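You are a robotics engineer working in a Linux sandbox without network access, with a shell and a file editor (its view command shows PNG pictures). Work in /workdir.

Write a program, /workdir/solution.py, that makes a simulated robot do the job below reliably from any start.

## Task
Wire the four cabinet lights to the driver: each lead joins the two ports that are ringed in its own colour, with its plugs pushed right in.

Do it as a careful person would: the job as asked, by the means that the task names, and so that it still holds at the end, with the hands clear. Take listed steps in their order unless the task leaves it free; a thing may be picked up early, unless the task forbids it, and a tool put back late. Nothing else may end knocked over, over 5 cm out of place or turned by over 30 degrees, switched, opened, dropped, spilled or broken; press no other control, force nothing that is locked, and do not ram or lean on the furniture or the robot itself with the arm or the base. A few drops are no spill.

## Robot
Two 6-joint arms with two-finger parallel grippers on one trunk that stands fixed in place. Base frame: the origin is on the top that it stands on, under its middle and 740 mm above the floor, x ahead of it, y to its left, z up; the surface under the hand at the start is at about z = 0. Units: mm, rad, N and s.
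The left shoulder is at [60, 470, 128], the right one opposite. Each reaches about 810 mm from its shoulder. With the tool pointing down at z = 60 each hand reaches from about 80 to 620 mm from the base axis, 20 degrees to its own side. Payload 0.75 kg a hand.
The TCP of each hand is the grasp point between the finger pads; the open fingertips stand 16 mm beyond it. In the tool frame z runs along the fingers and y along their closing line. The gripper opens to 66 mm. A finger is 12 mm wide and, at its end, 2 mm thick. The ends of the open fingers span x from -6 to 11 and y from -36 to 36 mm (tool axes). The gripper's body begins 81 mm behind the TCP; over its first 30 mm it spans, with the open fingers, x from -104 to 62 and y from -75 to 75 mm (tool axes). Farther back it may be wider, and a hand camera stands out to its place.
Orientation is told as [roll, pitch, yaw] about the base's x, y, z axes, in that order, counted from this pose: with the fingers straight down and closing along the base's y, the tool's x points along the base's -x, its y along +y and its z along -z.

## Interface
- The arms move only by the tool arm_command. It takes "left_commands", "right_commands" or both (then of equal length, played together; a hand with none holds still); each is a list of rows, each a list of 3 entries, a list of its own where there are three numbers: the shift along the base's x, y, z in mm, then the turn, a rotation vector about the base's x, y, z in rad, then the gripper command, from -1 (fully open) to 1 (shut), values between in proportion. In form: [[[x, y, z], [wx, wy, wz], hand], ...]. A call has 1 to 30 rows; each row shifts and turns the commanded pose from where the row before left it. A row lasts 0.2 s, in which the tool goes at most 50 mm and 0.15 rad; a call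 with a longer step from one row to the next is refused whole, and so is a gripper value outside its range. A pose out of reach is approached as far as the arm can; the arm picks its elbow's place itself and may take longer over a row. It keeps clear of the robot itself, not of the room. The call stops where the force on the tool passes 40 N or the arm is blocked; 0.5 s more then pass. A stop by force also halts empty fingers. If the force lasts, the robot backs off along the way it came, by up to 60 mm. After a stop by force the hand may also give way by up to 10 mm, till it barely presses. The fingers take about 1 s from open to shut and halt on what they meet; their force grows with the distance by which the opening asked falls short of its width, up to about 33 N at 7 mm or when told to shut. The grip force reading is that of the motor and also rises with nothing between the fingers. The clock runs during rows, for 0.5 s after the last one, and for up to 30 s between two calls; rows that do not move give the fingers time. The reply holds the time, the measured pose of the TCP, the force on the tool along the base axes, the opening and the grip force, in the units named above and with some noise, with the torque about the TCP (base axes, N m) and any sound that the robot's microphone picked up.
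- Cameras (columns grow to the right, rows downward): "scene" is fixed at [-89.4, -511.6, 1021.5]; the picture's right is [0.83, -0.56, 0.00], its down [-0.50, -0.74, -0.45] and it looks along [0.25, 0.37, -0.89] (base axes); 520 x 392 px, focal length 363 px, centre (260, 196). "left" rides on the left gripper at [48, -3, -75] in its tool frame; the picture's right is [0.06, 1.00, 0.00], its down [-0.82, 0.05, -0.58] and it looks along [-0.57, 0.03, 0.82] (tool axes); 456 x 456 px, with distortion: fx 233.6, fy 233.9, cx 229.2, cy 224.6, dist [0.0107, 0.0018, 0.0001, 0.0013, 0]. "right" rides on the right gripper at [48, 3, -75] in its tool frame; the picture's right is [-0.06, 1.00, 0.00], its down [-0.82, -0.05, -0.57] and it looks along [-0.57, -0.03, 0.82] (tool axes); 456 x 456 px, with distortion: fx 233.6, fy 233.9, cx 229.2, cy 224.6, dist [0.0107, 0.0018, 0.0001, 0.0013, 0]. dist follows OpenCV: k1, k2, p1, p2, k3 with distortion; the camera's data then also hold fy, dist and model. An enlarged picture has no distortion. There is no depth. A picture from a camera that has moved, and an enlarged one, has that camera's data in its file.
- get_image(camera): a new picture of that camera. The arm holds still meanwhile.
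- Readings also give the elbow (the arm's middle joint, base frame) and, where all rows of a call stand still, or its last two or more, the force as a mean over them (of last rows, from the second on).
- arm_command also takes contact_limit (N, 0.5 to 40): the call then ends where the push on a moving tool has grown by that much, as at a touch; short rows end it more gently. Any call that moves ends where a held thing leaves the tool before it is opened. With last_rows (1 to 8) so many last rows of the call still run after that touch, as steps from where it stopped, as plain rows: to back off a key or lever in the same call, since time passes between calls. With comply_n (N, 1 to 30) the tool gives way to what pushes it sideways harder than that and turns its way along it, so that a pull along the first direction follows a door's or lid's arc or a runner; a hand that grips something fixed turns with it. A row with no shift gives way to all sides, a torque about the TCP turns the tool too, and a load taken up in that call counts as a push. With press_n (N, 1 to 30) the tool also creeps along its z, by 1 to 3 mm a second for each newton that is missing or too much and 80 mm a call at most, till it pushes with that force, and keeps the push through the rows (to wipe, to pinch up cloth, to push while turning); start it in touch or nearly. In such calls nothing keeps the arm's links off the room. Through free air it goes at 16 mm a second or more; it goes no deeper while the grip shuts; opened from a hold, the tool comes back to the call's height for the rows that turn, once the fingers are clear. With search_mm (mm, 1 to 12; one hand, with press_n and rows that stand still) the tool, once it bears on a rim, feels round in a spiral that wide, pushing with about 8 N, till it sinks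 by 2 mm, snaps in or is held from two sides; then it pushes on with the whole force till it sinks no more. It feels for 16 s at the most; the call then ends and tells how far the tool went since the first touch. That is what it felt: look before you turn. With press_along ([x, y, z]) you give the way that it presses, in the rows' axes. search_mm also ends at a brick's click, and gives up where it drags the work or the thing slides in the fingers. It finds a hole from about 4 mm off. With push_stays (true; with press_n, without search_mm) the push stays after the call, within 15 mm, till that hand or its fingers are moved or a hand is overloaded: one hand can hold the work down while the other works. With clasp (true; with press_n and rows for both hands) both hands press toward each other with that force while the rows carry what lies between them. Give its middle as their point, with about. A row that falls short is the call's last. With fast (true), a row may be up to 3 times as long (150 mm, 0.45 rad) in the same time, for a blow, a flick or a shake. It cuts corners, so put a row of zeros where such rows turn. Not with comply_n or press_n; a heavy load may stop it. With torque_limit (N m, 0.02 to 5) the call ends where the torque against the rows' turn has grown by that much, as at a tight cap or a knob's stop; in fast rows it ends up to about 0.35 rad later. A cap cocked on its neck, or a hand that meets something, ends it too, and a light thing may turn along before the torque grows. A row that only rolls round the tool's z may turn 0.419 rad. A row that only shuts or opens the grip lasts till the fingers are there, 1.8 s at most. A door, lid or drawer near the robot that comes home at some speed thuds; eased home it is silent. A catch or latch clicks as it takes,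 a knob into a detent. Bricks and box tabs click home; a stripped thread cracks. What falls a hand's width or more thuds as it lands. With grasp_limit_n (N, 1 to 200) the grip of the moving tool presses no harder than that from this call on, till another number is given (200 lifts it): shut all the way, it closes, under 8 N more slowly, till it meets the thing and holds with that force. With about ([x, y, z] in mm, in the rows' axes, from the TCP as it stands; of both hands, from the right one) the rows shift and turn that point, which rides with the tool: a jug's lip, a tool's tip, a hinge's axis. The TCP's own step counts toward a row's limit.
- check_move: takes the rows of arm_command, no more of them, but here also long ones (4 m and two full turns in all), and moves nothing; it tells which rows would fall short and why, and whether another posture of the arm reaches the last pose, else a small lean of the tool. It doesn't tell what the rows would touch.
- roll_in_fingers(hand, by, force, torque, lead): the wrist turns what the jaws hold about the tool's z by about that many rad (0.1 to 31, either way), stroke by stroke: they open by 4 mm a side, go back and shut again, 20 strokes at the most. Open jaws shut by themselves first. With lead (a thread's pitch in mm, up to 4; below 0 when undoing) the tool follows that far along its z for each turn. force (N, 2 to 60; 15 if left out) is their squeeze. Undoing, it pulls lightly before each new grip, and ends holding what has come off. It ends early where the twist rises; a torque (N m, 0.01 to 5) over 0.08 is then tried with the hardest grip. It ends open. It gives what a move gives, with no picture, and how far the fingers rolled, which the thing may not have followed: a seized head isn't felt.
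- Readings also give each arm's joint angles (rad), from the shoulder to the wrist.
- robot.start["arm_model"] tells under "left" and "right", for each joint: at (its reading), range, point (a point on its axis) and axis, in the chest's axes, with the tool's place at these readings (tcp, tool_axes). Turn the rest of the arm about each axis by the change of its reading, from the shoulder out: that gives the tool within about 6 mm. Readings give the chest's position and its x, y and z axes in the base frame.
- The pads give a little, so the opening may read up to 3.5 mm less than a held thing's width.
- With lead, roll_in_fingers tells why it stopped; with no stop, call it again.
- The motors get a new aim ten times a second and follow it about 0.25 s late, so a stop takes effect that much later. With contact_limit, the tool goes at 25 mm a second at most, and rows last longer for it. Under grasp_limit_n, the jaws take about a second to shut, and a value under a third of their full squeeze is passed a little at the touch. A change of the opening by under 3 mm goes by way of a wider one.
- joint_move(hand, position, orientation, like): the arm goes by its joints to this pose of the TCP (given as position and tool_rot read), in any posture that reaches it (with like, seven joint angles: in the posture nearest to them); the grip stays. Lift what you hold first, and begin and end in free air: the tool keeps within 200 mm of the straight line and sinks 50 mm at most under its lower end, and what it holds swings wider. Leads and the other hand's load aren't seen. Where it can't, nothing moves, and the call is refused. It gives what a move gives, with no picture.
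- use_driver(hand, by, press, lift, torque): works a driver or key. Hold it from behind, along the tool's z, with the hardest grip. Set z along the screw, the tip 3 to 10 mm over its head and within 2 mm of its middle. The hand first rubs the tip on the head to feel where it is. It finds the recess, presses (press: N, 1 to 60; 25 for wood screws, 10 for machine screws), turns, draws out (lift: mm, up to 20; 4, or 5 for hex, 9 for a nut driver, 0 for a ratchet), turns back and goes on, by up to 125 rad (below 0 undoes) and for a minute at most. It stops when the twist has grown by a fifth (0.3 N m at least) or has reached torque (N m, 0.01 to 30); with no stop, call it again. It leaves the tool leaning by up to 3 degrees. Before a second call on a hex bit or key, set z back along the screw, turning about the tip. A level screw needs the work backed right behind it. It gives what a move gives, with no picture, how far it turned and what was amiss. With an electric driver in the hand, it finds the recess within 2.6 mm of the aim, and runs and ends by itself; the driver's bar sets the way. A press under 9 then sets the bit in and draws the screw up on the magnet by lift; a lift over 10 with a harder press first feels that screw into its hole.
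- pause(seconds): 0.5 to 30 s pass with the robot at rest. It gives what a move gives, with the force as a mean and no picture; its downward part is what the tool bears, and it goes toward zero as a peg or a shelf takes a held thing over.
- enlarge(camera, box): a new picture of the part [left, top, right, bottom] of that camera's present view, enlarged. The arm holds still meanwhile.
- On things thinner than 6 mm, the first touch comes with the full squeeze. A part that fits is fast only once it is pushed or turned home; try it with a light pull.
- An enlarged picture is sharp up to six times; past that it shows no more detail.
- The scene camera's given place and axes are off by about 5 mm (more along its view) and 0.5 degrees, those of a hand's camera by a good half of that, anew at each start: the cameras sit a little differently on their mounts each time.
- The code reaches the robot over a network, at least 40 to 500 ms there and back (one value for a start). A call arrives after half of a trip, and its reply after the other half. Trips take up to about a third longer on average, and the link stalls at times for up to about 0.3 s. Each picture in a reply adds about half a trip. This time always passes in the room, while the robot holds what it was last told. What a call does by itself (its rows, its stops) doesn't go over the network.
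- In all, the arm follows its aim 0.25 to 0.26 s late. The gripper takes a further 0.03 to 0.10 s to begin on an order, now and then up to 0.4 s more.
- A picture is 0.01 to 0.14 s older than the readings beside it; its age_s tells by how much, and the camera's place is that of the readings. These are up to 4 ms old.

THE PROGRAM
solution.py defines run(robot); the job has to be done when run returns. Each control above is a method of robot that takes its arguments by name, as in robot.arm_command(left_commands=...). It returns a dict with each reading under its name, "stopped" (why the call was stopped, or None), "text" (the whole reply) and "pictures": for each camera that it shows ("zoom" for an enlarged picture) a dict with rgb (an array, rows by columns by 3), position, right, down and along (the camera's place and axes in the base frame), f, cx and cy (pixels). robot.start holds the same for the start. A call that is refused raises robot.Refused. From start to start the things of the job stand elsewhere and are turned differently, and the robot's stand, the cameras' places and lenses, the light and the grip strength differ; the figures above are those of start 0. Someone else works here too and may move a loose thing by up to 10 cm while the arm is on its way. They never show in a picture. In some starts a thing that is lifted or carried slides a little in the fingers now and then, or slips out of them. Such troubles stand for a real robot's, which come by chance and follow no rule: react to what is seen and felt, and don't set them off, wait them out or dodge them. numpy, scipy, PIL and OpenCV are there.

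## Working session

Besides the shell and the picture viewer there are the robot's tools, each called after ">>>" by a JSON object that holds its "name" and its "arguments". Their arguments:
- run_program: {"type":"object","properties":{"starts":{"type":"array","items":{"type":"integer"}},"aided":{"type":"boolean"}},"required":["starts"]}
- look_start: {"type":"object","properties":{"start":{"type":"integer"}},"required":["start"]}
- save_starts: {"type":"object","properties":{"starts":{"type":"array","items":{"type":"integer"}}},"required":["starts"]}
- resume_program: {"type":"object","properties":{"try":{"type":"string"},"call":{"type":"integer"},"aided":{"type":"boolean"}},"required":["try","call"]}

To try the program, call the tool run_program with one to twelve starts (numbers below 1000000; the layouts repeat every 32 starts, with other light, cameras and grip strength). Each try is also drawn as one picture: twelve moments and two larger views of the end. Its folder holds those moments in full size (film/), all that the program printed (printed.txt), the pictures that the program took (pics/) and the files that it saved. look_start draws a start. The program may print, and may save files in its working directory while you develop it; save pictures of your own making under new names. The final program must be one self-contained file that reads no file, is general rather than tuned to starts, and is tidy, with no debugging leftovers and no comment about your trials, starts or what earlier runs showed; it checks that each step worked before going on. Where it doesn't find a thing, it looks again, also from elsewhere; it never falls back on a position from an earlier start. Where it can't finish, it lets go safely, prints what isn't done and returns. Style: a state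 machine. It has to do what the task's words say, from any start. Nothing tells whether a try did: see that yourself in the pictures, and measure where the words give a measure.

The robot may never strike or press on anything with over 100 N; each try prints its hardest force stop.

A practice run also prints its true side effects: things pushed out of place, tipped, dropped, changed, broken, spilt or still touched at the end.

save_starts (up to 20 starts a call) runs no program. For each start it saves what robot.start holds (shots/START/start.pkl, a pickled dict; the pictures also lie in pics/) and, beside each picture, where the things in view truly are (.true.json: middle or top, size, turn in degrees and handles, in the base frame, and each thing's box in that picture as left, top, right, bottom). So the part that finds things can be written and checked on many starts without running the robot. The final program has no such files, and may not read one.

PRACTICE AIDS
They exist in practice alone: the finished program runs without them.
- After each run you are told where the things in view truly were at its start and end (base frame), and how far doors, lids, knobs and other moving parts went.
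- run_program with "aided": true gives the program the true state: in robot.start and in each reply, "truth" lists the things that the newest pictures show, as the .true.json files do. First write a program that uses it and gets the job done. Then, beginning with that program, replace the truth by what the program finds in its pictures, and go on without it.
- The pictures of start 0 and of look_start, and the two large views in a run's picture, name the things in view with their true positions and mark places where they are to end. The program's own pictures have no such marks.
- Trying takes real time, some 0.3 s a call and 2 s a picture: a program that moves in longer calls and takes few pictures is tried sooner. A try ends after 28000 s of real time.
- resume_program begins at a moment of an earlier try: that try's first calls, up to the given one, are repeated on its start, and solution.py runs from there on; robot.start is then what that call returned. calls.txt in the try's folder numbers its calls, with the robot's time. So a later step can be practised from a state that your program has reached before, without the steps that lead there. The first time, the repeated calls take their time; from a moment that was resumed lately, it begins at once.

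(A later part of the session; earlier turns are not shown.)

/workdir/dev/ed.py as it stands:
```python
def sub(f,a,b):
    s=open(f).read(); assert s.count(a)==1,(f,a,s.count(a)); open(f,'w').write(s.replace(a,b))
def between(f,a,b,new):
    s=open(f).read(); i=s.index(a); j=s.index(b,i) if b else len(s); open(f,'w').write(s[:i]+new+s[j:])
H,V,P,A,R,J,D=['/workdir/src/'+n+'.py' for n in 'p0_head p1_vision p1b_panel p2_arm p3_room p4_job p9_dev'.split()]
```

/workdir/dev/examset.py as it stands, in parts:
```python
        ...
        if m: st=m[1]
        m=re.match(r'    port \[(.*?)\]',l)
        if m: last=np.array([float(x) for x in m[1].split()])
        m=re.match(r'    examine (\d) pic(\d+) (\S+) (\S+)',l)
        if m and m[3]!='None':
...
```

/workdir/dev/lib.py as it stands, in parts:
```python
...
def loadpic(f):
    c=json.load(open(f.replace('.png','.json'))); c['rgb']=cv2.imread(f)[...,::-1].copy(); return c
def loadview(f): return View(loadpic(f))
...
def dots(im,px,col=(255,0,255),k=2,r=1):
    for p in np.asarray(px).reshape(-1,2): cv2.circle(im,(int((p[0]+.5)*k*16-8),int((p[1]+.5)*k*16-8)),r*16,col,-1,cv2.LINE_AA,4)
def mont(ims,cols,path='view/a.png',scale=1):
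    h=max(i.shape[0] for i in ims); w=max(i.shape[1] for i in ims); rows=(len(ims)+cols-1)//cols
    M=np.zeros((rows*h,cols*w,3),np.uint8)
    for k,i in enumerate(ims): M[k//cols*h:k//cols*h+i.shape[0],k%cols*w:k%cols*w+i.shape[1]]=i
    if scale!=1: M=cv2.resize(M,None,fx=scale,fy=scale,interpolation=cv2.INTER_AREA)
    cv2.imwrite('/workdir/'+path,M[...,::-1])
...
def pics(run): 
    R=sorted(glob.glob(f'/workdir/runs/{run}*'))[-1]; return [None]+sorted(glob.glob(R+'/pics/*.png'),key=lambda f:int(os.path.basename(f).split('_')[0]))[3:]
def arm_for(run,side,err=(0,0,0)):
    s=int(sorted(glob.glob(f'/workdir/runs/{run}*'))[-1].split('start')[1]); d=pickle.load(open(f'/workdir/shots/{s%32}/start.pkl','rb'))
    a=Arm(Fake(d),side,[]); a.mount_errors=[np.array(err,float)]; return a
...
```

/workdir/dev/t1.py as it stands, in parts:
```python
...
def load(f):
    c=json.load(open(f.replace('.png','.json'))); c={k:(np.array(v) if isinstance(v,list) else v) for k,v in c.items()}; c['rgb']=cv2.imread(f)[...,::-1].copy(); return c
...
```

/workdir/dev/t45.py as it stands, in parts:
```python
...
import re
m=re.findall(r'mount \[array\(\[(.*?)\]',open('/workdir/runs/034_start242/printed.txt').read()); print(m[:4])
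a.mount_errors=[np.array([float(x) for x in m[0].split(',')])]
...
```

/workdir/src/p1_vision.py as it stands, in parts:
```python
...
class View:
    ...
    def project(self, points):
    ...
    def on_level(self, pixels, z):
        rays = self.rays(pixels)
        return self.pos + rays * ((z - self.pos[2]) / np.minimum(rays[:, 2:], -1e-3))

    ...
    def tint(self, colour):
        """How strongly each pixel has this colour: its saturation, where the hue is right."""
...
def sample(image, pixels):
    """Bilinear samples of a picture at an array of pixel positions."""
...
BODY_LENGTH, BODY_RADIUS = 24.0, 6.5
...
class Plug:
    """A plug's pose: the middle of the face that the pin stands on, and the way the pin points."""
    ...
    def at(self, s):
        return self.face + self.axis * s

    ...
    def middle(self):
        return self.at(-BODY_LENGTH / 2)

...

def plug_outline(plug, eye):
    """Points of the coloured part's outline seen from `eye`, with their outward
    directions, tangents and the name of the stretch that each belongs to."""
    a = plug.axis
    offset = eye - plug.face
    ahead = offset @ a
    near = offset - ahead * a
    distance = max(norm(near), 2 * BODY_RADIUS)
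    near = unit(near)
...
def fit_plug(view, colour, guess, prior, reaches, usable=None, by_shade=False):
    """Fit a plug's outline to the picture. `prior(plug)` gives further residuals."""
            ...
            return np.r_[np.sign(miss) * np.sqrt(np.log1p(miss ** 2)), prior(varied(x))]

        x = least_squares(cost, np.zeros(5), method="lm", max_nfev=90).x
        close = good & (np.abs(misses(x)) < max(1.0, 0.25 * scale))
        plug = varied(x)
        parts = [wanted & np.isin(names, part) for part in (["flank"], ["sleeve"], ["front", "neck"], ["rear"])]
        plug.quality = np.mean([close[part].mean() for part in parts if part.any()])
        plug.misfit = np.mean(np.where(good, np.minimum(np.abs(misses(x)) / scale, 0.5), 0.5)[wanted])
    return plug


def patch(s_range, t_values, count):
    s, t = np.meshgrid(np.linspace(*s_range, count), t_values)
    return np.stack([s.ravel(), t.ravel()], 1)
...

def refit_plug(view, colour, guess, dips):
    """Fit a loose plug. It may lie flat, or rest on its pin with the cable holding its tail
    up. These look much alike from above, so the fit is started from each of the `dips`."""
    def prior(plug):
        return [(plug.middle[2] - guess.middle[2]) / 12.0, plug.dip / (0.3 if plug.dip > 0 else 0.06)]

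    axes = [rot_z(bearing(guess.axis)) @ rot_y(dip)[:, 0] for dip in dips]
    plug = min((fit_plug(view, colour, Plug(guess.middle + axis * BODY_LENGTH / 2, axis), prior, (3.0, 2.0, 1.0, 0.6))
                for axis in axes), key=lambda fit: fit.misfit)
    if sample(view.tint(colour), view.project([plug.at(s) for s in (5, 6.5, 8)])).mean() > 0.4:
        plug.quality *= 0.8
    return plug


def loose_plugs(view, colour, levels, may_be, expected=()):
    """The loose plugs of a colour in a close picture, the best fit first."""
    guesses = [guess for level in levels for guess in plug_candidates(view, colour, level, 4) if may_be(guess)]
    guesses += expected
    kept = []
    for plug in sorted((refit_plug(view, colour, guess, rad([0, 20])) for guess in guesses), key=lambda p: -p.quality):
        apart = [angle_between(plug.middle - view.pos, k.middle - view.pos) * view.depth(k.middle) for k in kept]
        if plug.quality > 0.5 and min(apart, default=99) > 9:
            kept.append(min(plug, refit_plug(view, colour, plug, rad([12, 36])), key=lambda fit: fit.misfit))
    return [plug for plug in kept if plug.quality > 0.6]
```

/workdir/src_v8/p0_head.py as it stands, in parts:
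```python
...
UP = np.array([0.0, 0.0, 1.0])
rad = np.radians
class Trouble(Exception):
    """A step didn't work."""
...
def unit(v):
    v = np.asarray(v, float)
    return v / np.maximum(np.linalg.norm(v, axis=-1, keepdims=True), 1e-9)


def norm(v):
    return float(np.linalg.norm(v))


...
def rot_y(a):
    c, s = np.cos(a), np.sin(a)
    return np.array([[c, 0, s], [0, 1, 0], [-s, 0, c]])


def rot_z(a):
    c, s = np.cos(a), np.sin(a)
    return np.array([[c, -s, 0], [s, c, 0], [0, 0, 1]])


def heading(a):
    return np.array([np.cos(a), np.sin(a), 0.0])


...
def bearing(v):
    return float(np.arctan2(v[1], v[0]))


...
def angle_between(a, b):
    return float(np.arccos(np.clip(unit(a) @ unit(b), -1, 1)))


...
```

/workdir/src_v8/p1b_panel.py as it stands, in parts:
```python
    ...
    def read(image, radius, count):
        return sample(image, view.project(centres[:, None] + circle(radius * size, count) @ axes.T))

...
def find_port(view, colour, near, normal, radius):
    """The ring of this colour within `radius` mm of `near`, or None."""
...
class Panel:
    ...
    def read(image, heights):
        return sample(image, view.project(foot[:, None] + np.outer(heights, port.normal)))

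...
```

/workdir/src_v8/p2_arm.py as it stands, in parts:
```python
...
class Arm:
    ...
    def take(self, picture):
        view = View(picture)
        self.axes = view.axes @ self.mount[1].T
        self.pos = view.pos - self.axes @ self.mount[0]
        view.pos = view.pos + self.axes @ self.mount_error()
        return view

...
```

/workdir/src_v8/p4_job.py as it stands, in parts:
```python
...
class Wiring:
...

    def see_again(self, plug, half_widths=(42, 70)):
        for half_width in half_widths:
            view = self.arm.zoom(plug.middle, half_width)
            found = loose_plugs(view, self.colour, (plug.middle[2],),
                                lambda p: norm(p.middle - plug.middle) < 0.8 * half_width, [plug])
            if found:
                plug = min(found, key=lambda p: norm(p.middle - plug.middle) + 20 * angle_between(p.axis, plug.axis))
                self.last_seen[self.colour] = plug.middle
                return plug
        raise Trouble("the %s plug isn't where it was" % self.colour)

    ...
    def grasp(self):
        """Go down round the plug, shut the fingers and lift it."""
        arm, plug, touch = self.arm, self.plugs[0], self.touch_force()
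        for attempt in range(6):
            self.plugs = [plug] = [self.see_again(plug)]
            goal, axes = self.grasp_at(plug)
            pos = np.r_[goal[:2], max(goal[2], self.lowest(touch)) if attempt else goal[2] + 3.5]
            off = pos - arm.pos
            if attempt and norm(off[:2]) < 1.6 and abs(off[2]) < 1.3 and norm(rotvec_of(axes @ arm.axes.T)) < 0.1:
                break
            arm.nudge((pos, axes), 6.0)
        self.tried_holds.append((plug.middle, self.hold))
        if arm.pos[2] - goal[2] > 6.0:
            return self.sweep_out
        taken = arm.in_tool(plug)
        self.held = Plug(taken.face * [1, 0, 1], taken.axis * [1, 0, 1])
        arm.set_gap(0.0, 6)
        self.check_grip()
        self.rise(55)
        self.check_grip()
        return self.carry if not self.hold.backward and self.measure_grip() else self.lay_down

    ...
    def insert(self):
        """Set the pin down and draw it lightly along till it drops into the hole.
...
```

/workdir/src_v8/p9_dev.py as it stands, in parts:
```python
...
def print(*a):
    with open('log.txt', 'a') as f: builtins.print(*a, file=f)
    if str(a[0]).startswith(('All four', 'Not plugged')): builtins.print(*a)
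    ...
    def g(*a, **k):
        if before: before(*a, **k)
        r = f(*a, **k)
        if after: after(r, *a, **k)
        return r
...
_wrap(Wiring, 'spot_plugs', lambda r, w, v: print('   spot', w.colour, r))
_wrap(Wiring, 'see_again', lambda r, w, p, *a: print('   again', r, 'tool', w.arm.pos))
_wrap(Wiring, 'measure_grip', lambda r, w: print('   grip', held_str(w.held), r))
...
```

```bash
cd /workdir; cat > dev/t47.py <<'EOF'
import sys; sys.path.insert(0,'/workdir/dev')
from lib import *
R='/workdir/runs/034_start242/pics/'
a=arm_for('034_start242','left',[-0.3,-2.85,-1.0])
ims=[]
for n,face in ((666,[292,321,1]),(992,[291,322,1]),(1008,[293,319,1]),(1037,[294,320,1])):
    v=a.take(loadpic(R+'%d_zoom.png'%n))
    for z in (0,-15):
        sight=unit(np.array(face)-v.pos); g=Plug(face+sight*z/sight[2],heading(rad(92.5)))
        prior=lambda plug:[(plug.middle[2]-g.middle[2])/12.0, plug.dip / (0.3 if plug.dip > 0 else 0.06)]
        p=fit_plug(v,'yellow',g,prior,(1,.6,.6),None,True); print(n,p.face,p.quality,p.misfit)
        im=cv2.resize(loadpic(R+'%d_zoom.png'%n)['rgb'],None,fx=4,fy=4,interpolation=cv2.INTER_CUBIC); dots(im,v.project(plug_outline(p,v.pos)[0]),(255,0,255),4,1)
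        c=(v.project(p.at(-14))*4).astype(int); ims.append(im[c[1]-400:c[1]+400,c[0]-110:c[0]+110])
mont(ims,8,scale=1)
EOF
python3 dev/t47.py
```

```text
666 [292.27 321.56  -1.1 ] 0.875 0.0749120857369351
666 [293.12 322.4  -16.12] 0.625 0.11139474618806232
992 [291.21 322.8   -3.06] 0.8333333333333334 0.08801310673471749
992 [291.25 322.9   -3.28] 0.875 0.08570287138973824
1008 [292.32 319.66 -15.64] 0.6458333333333334 0.11145500814722437
1008 [292.3  319.68 -15.83] 0.6458333333333334 0.11214611308752999
1037 [293.39 321.13 -13.61] 0.5986842105263158 0.13292825825740992
1037 [293.39 321.13 -13.68] 0.5932494279176201 0.13376839290075365
```

View /workdir/view/a.png

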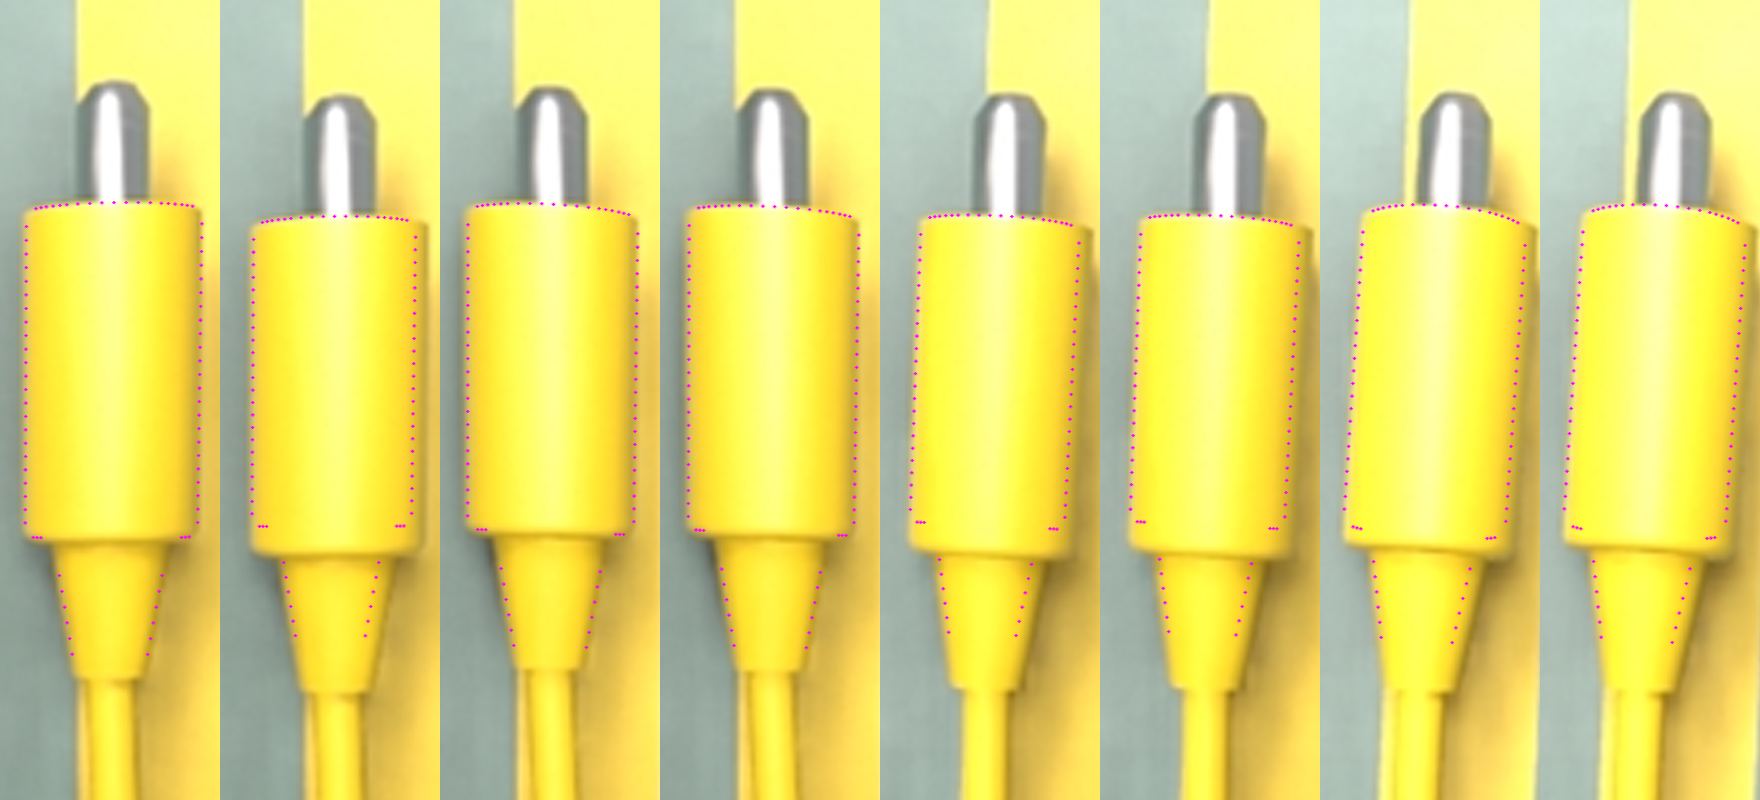

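```bash
cd /workdir; cat > dev/e10.py <<'EOF'
from ed import *
between(V,'def refit_plug','def loose_plugs','''def pin_shows(view, plug):
    """Whether a bare metal pin stands out in front of the plug."""
    side = unit(np.cross(plug.axis, plug.face - view.pos))
    spine = np.array([plug.at(s) for s in np.linspace(4, 7.5, 8)])
    pin, beside = [sample(view.rgb, view.project(np.r_[spine + t * side, spine - t * side])) for t in (1.7, 4.2)]
    grey = np.ptp(pin, axis=1) < 0.3 * pin.max(1)
    return (grey & (np.linalg.norm(pin - beside, axis=1) > 25)).mean() > 0.6


def refit_plug(view, colour, guess, dips):
    """Fit a loose plug. It may lie flat, or rest on its pin with the cable holding its tail
    up. These look much alike from above, so the fit is started from each of the `dips`.
    On a ground of its own colour, such as a painted line, only the shading shows its outline."""
    def prior(plug):
        return [(plug.middle[2] - guess.middle[2]) / 12.0, plug.dip / (0.3 if plug.dip > 0 else 0.06)]

    axes = [rot_z(bearing(guess.axis)) @ rot_y(dip)[:, 0] for dip in dips]
    starts = [Plug(guess.middle + axis * BODY_LENGTH / 2, axis) for axis in axes]
    plug = min((fit_plug(view, colour, start, prior, (3.0, 2.0, 1.0, 0.6)) for start in starts), key=misfit_of)
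    if 0.35 < plug.quality < 0.75:
        fits = [fit_plug(view, colour, starts[0], prior, (reach, 1.5, 1.0, 0.6), by_shade=True) for reach in (3.0, 1.0)]
        plug = min([plug] + [fit for fit in fits if pin_shows(view, fit)], key=misfit_of)
    if sample(view.tint(colour), view.project([plug.at(s) for s in (5, 6.5, 8)])).mean() > 0.4:
        plug.quality *= 0.8
    return plug


''')
sub(V,'rad([12, 36])), key=lambda fit: fit.misfit))','rad([12, 36])), key=misfit_of))')
sub(V,'''def plug_outline(plug, eye):''','''def misfit_of(plug):
    return plug.misfit


def plug_outline(plug, eye):''')
sub(J,'''    def see_again(self, plug, half_widths=(42, 70)):
''','''    def see_again(self, plug, half_widths=(42, 70), must=True):
''')
sub(J,'''                return plug
        raise Trouble("the %s plug isn't where it was" % self.colour)
''','''                return plug
        if must:
            raise Trouble("the %s plug isn't where it was" % self.colour)
        return plug
''')
sub(J,'[plug] = [self.see_again(plug)]','[plug] = [self.see_again(plug, must=attempt < 2)]')
sub(D,"lambda r, w, p, *a: print('   again'","lambda r, w, p, *a, **k: print('   again'")
EOF
PYTHONPATH=dev python3 dev/e10.py; nproc; cat > dev/t48.py <<'EOF'
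import sys; sys.path.insert(0,'/workdir/dev')
from lib import *
import re
from multiprocessing import Pool
cv2.setNumThreads(1)
# zoom pictures of find/approach/grasp states: old fit against new fit
def items(run):
    L=open('/workdir/runs/%s/printed.txt'%run).read().split('\n')
    H=[m for m in (re.match(r'== (\w+) t(\d+) pic(\d+) (\w+) (\w+)',l) for l in L) if m]
    idx={}; n=0
    for f in pics(run)[1:]:
        n+=1 if 'zoom' in f else 2; idx[n]=f
    for m,m2 in zip(H,H[1:]):
        if m[1] in('find','approach'):
            for k in range(int(m[3])+1,int(m2[3])+1):
                if 'zoom' in idx.get(k,''): yield run,m[1],m[4],m[5],idx[k]
NEW=pin_shows
def one(it):
    global pin_shows
    run,st,side,col,f=it
    import lib
    v=loadview(f); out=[]
    for fn in (lambda *a:False,NEW):
        lib.pin_shows=fn
        out.append([(p.face.round(),round(np.degrees(bearing(p.axis))),round(p.quality,2),round(p.misfit,2)) for p in lib.loose_plugs(v,col,(9.0,),lambda p:True)])
    return it,out
if __name__=='__main__':
    its=[i for s in sys.argv[1:] for i in items('034_start'+s)]; print(len(its)); t=time.time(); D=[]
    for it,(a,b) in Pool(os.cpu_count()).imap(one,its):
        if str(a)!=str(b):
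            f=lambda x:' '.join('%s b%d q%.2f m%.2f'%p for p in x)
            print(it[0][9:],it[1],it[3],os.path.basename(it[4]),f(a),'=>',f(b)); D.append(it[4])
    print(time.time()-t); pickle.dump(D,open('/tmp/D.pkl','wb'))
EOF
OMP_NUM_THREADS=1 OPENBLAS_NUM_THREADS=1 timeout 560 python3 dev/t48.py 242 224 235 239 245
```

```text
2
327
```

```bash
cd /workdir; pkill -f t48.py; sed -i 's/for it,(a,b) in Pool(os.cpu_count()).imap(one,its):/for it,(a,b) in map(one,its[int(os.environ["K"])::int(os.environ["N"])]):/' dev/t48.py; export OMP_NUM_THREADS=1 OPENBLAS_NUM_THREADS=1; (K=0 N=6 timeout 100 python3 -u dev/t48.py 242 > /tmp/a.txt 2>&1 &  K=1 N=4 timeout 100 python3 -u dev/t48.py 224 235 239 245 > /tmp/b.txt 2>&1; wait); cat /tmp/a.txt /tmp/b.txt
```

```text
248
79
63.832204818725586
```

```bash
cd /workdir; cat > dev/t49.py <<'EOF'
import sys; sys.path.insert(0,'/workdir/dev')
from lib import *
R='/workdir/runs/034_start242/pics/'
a=arm_for('034_start242','left',[-0.3,-2.85,-1.0])
f=lambda p:'%s b%.0f d%.0f q%.2f m%.2f pin%d'%(p.face.round(),np.degrees(bearing(p.axis)),np.degrees(p.dip),p.quality,p.misfit,pin_shows(v,p))
for n in sys.argv[1:]:
    v=a.take(loadpic(R+'%s_zoom.png'%n)); t=time.time()
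    print(n,[f(p) for p in loose_plugs(v,'yellow',(3.0,),lambda p:True)],'%.1fs'%(time.time()-t),flush=True)
EOF
export OMP_NUM_THREADS=1 OPENBLAS_NUM_THREADS=1; timeout 90 python3 dev/t49.py 521 662 666 667 992 993 564 & timeout 90 python3 dev/t49.py 1008 1019 1021 1022 1037 1038 555 563; wait
```

```text
1008 ['[292. 319. -15.] b93 d7 q0.67 m0.11 pin1'] 2.2s
521 ['[305. 308.   9.] b91 d4 q0.90 m0.15 pin1'] 2.9s
1019 ['[296. 326.   1.] b93 d2 q0.96 m0.09 pin1'] 1.2s
1021 ['[297. 326.  -3.] b93 d7 q0.67 m0.12 pin1'] 2.3s
662 ['[284. 318.  -6.] b89 d5 q0.83 m0.15 pin0'] 3.7s
1022 ['[297. 326.  -9.] b94 d8 q0.69 m0.12 pin1'] 3.2s
666 [] 2.5s
1037 [] 2.7s
667 [] 2.6s
992 [] 2.3s
1038 [] 3.3s
993 [] 3.3s
555 [] 2.9s
564 [] 2.9s
563 [] 3.3s
```

```bash
cd /workdir; cat > dev/e11.py <<'EOF'
from ed import *
between(V,'    starts = [Plug(guess.middle + axis * BODY_LENGTH / 2, axis) for axis in axes]','    if sample(view.tint(colour), view.project([plug.at(s) for s in (5, 6.5','''    plug = min((fit_plug(view, colour, Plug(guess.middle + axis * BODY_LENGTH / 2, axis), prior, (3.0, 2.0, 1.0, 0.6))
                for axis in axes), key=misfit_of)
    if 0.35 < plug.quality < 0.75:
        face = view.on_level(view.project(plug.face), guess.middle[2])[0]
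        side = unit(np.cross(plug.axis, face - view.pos))
        starts = [Plug(face + aside * side, plug.axis) for aside in (-1.2, 0, 1.2)]
        fits = [fit_plug(view, colour, start, prior, (1.2, 0.8, 0.6), by_shade=True)
                for start in starts if pin_shows(view, start)]
        plug = min([plug] + fits, key=misfit_of)
''')
EOF
PYTHONPATH=dev python3 dev/e11.py;export OMP_NUM_THREADS=1 OPENBLAS_NUM_THREADS=1; timeout 90 python3 dev/t49.py 521 662 666 667 992 993 564 & timeout 90 python3 dev/t49.py 1008 1019 1021 1022 1037 1038 555 563; wait
```

```text
1008 ['[292. 320. -16.] b92 d5 q0.67 m0.11 pin1'] 2.5s
521 [] 2.8s
1019 ['[296. 326.   1.] b93 d2 q0.96 m0.09 pin1'] 1.4s
662 ['[285. 319.  -7.] b89 d5 q0.83 m0.13 pin0'] 2.3s
1021 ['[297. 326.  -4.] b93 d7 q0.67 m0.11 pin1'] 2.1s
666 ['[292. 322.  -1.] b92 d2 q0.88 m0.07 pin1'] 1.6s
1022 ['[297. 326.  -9.] b94 d8 q0.67 m0.12 pin1'] 2.1s
667 ['[291. 320.  29.] b93 d1 q0.67 m0.13 pin0'] 1.7s
992 ['[291. 323.  -3.] b92 d2 q0.88 m0.09 pin1'] 1.8s
1037 ['[295. 319.  10.] b92 d6 q0.80 m0.12 pin1'] 2.2s
993 ['[290. 322.  11.] b92 d4 q0.63 m0.14 pin1'] 2.0s
1038 ['[296. 318.  22.] b92 d5 q0.79 m0.13 pin0'] 2.2s
555 [] 1.2s
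564 [] 1.6s
563 [] 1.4s
```

```bash
cd /workdir; cat > dev/e12.py <<'EOF'
from ed import *
between(V,'        fits = [fit_plug(view, colour, start, prior, (1.2','    if sample(view.tint(colour), view.project([plug.at(s) for s in (5, 6.5','''        if any(pin_shows(view, start) for start in starts):
            fits = [fit_plug(view, colour, start, prior, (1.2, 0.8, 0.6), by_shade=True) for start in starts]
            plug = min([plug] + fits, key=misfit_of)
''')
sub(V,'np.linspace(4, 7.5, 8)','np.linspace(3.5, 7, 8)')
sub(V,'> 25)).mean() > 0.6','> 25)).mean() > 0.5')
EOF
PYTHONPATH=dev python3 dev/e12.py;export OMP_NUM_THREADS=1 OPENBLAS_NUM_THREADS=1; timeout 90 python3 dev/t49.py 521 662 666 667 992 993 564 & timeout 90 python3 dev/t49.py 1008 1019 1021 1022 1037 1038 555 563; wait;  (K=0 N=5 timeout 120 python3 -u dev/t48.py 242 > /tmp/a.txt 2>&1 &  K=1 N=3 timeout 120 python3 -u dev/t48.py 224 235 239 245 243 244 250 > /tmp/b.txt 2>&1; wait); cat /tmp/a.txt /tmp/b.txt
```

```text
1008 ['[292. 320. -16.] b92 d5 q0.67 m0.11 pin1'] 2.6s
521 ['[305. 308.   9.] b91 d4 q0.90 m0.15 pin1'] 3.2s
1019 ['[296. 326.   1.] b93 d2 q0.96 m0.09 pin1'] 1.7s
662 ['[285. 318.  -6.] b89 d6 q0.85 m0.13 pin0'] 2.8s
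1021 ['[297. 326.  -4.] b93 d7 q0.67 m0.11 pin1'] 2.1s
666 ['[292. 322.  -1.] b92 d2 q0.88 m0.07 pin1'] 2.0s
1022 ['[297. 326.  -9.] b94 d8 q0.67 m0.12 pin1'] 2.5s
667 ['[291. 320.  29.] b93 d1 q0.68 m0.13 pin0'] 2.1s
1037 ['[295. 319.  10.] b92 d6 q0.80 m0.12 pin1'] 2.6s
992 ['[291. 323.  -3.] b92 d2 q0.88 m0.09 pin1'] 2.2s
1038 ['[296. 318.  20.] b92 d4 q0.84 m0.14 pin0'] 2.6s
993 ['[289. 320.  26.] b93 d4 q0.70 m0.13 pin0'] 2.4s
555 [] 1.5s
564 [] 2.2s
563 [] 1.9s
248
242 find yellow 612_zoom.png [379.  70.  37.] b-50 q0.60 m0.31 => [375.  76.  18.] b-49 q0.66 m0.21
242 find yellow 694_zoom.png  => [311. 218.  28.] b-98 q0.64 m0.16
242 find yellow 702_zoom.png  => [282. 296.  37.] b92 q0.70 m0.12
242 find yellow 740_zoom.png  => [287. 325. -13.] b90 q0.85 m0.13
242 find yellow 793_zoom.png [330. 205.  16.] b-93 q0.61 m0.24 => 
242 find yellow 813_zoom.png  => [328. 205.  15.] b-90 q0.67 m0.16
141
```

```bash
cd /workdir; cat > dev/t50.py <<'EOF'
import sys; sys.path.insert(0,'/workdir/dev')
from lib import *
import re
def items(run):
    L=open('/workdir/runs/%s/printed.txt'%run).read().split('\n')
    idx={}; n=0; double=run.startswith('034')
    for f in pics(run)[1:]:
        n+=1 if 'zoom' in f or not double else 2; idx[n]=f
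    st=None; mounts={'left':[np.zeros(3)],'right':[np.zeros(3)]}
    for l in L:
        m=re.match(r'== (\w+) t(\d+) pic(\d+) (\w+) (\w+)',l)
        if m: st=m
        m=re.match(r'   mount \[array\(\[(.*?)\]',l)
        if m and st: mounts[st[4]].append(np.array([float(x) for x in m[1].split(',')]))
        m=re.match(r'    port \[(.*?)\]',l)
        if m: c=np.array([float(x) for x in m[1].split()])
        m=re.match(r'    examine (\d) pic(\d+) (\S+) (\S+)',l)
        if m and st[1]=='release': yield run,st[4],st[5],int(m[1]),idx[int(m[2])],c,np.median(mounts[st[4]][-3:],0),m[4]
out=[]
for R in sorted(glob.glob('/workdir/runs/034*')):
    for run,side,col,i,f,c,err,gap in items(os.path.basename(R)):
        a=arm_for(run,side,err); v=a.take(loadpic(f)); p=find_port(v,col,c,UP,10)
        out.append((run,i,col,f,side,err,p and (p.centre,p.normal,p.quality),c,gap))
pickle.dump(out,open('/workdir/dev/rel_034.pkl','wb')); print(len(out))
ims=[]
for run,i,col,f,side,err,p,c,gap in out:
    if col!='yellow' or i!=0: continue
    a=arm_for(run,side,err); v=a.take(loadpic(f)); c=p[0] if p else c
    el=np.degrees(np.pi/2-angle_between(v.pos-c,p[1] if p else UP))
    px=v.project(c).astype(int); im=np.pad(loadpic(f)['rgb'],((100,100),(100,100),(0,0)))[px[1]+100-35:px[1]+100+35,px[0]:px[0]+200]
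    im=cv2.resize(im,None,fx=2.5,fy=2.5,interpolation=cv2.INTER_CUBIC); cv2.putText(im,'%s el%.0f %s'%(run[9:],el,gap),(3,20),0,0.7,(255,0,255),2); ims.append(im)
mont(ims,3)
EOF
OMP_NUM_THREADS=1 timeout 150 python3 dev/t50.py
```

```text
101
Traceback (most recent call last):
  File "/workdir/dev/t50.py", line 31, in <module>
    im=cv2.resize(im,None,fx=2.5,fy=2.5,interpolation=cv2.INTER_CUBIC); cv2.putText(im,'%s el%.0f %s'%(run[9:],el,gap),(3,20),0,0.7,(255,0,255),2); ims.append(im)
cv2.error: OpenCV(4.12.0) /io/opencv/modules/imgproc/src/resize.cpp:4208: error: (-215:Assertion failed) !ssize.empty() in function 'resize'
```

View /workdir/view/a.png

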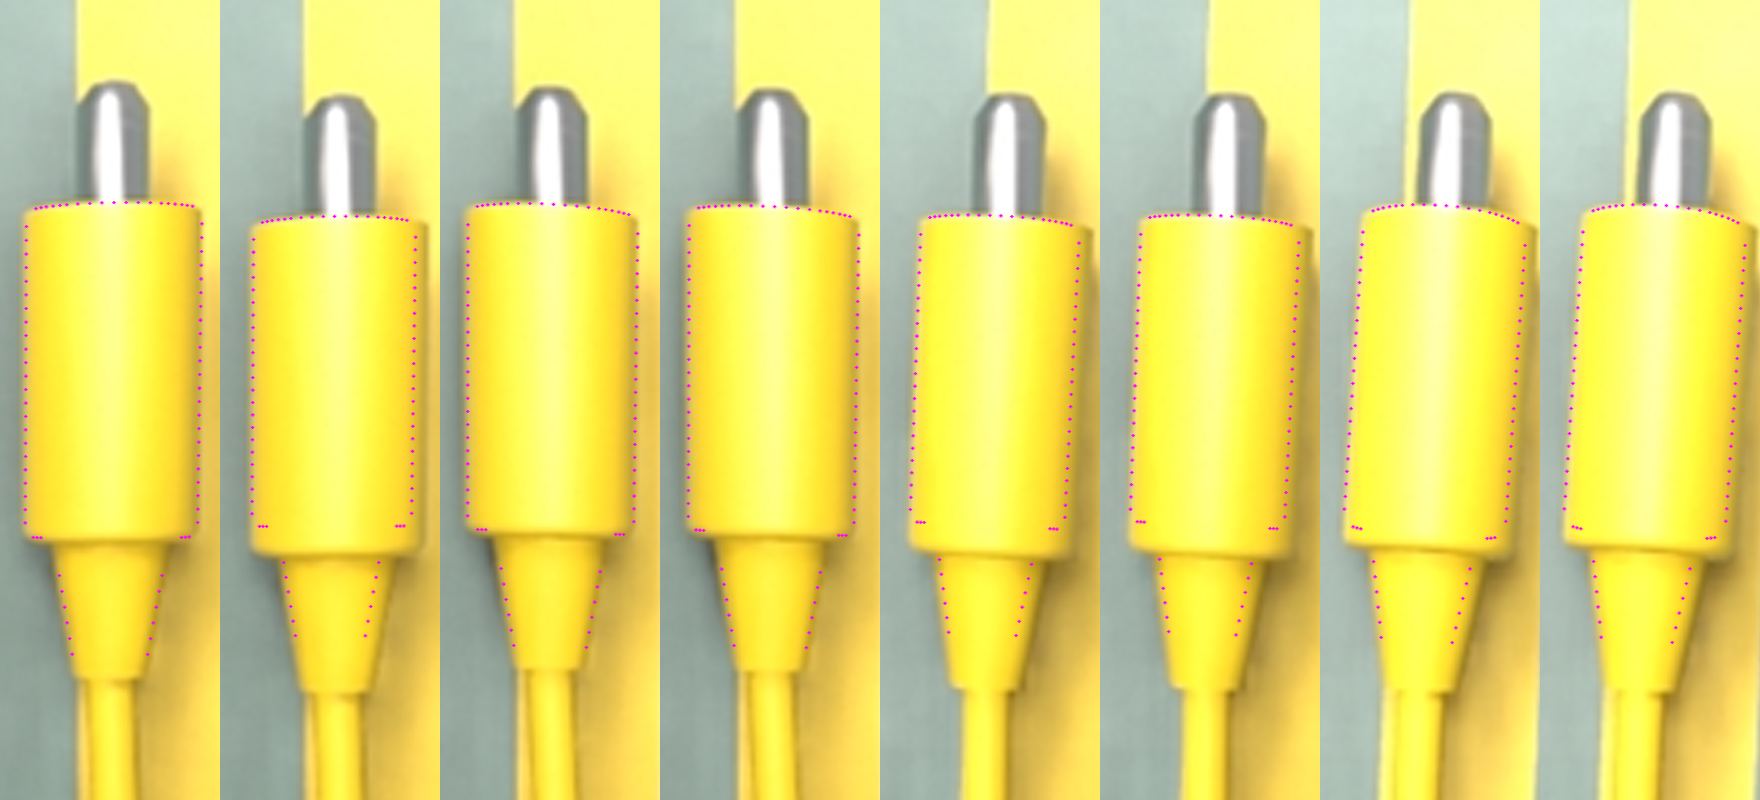

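```bash
cd /workdir; cat > dev/t51.py <<'EOF'
import sys; sys.path.insert(0,'/workdir/dev')
from lib import *
out=pickle.load(open('/workdir/dev/rel_034.pkl','rb')); ims=[]
for run,i,col,f,side,err,p,c,gap in out:
    if i!=0: continue
    a=arm_for(run,side,err); v=a.take(loadpic(f)); c=p[0] if p else c
    el=np.degrees(np.pi/2-angle_between(v.pos-c,p[1] if p else UP))
    px=v.project(c)
    im=cv2.getRectSubPix(loadpic(f)['rgb'],(200,70),tuple(map(float,px)))
    im=cv2.resize(im,None,fx=2.5,fy=2.5,interpolation=cv2.INTER_CUBIC); cv2.putText(im,'%s el%.0f %s'%(run[9:],el,gap),(3,20),0,0.7,(255,0,255),2); ims.append(im)
mont(ims,3)
EOF
OMP_NUM_THREADS=1 timeout 150 python3 dev/t51.py
```

```text
(no output)
```

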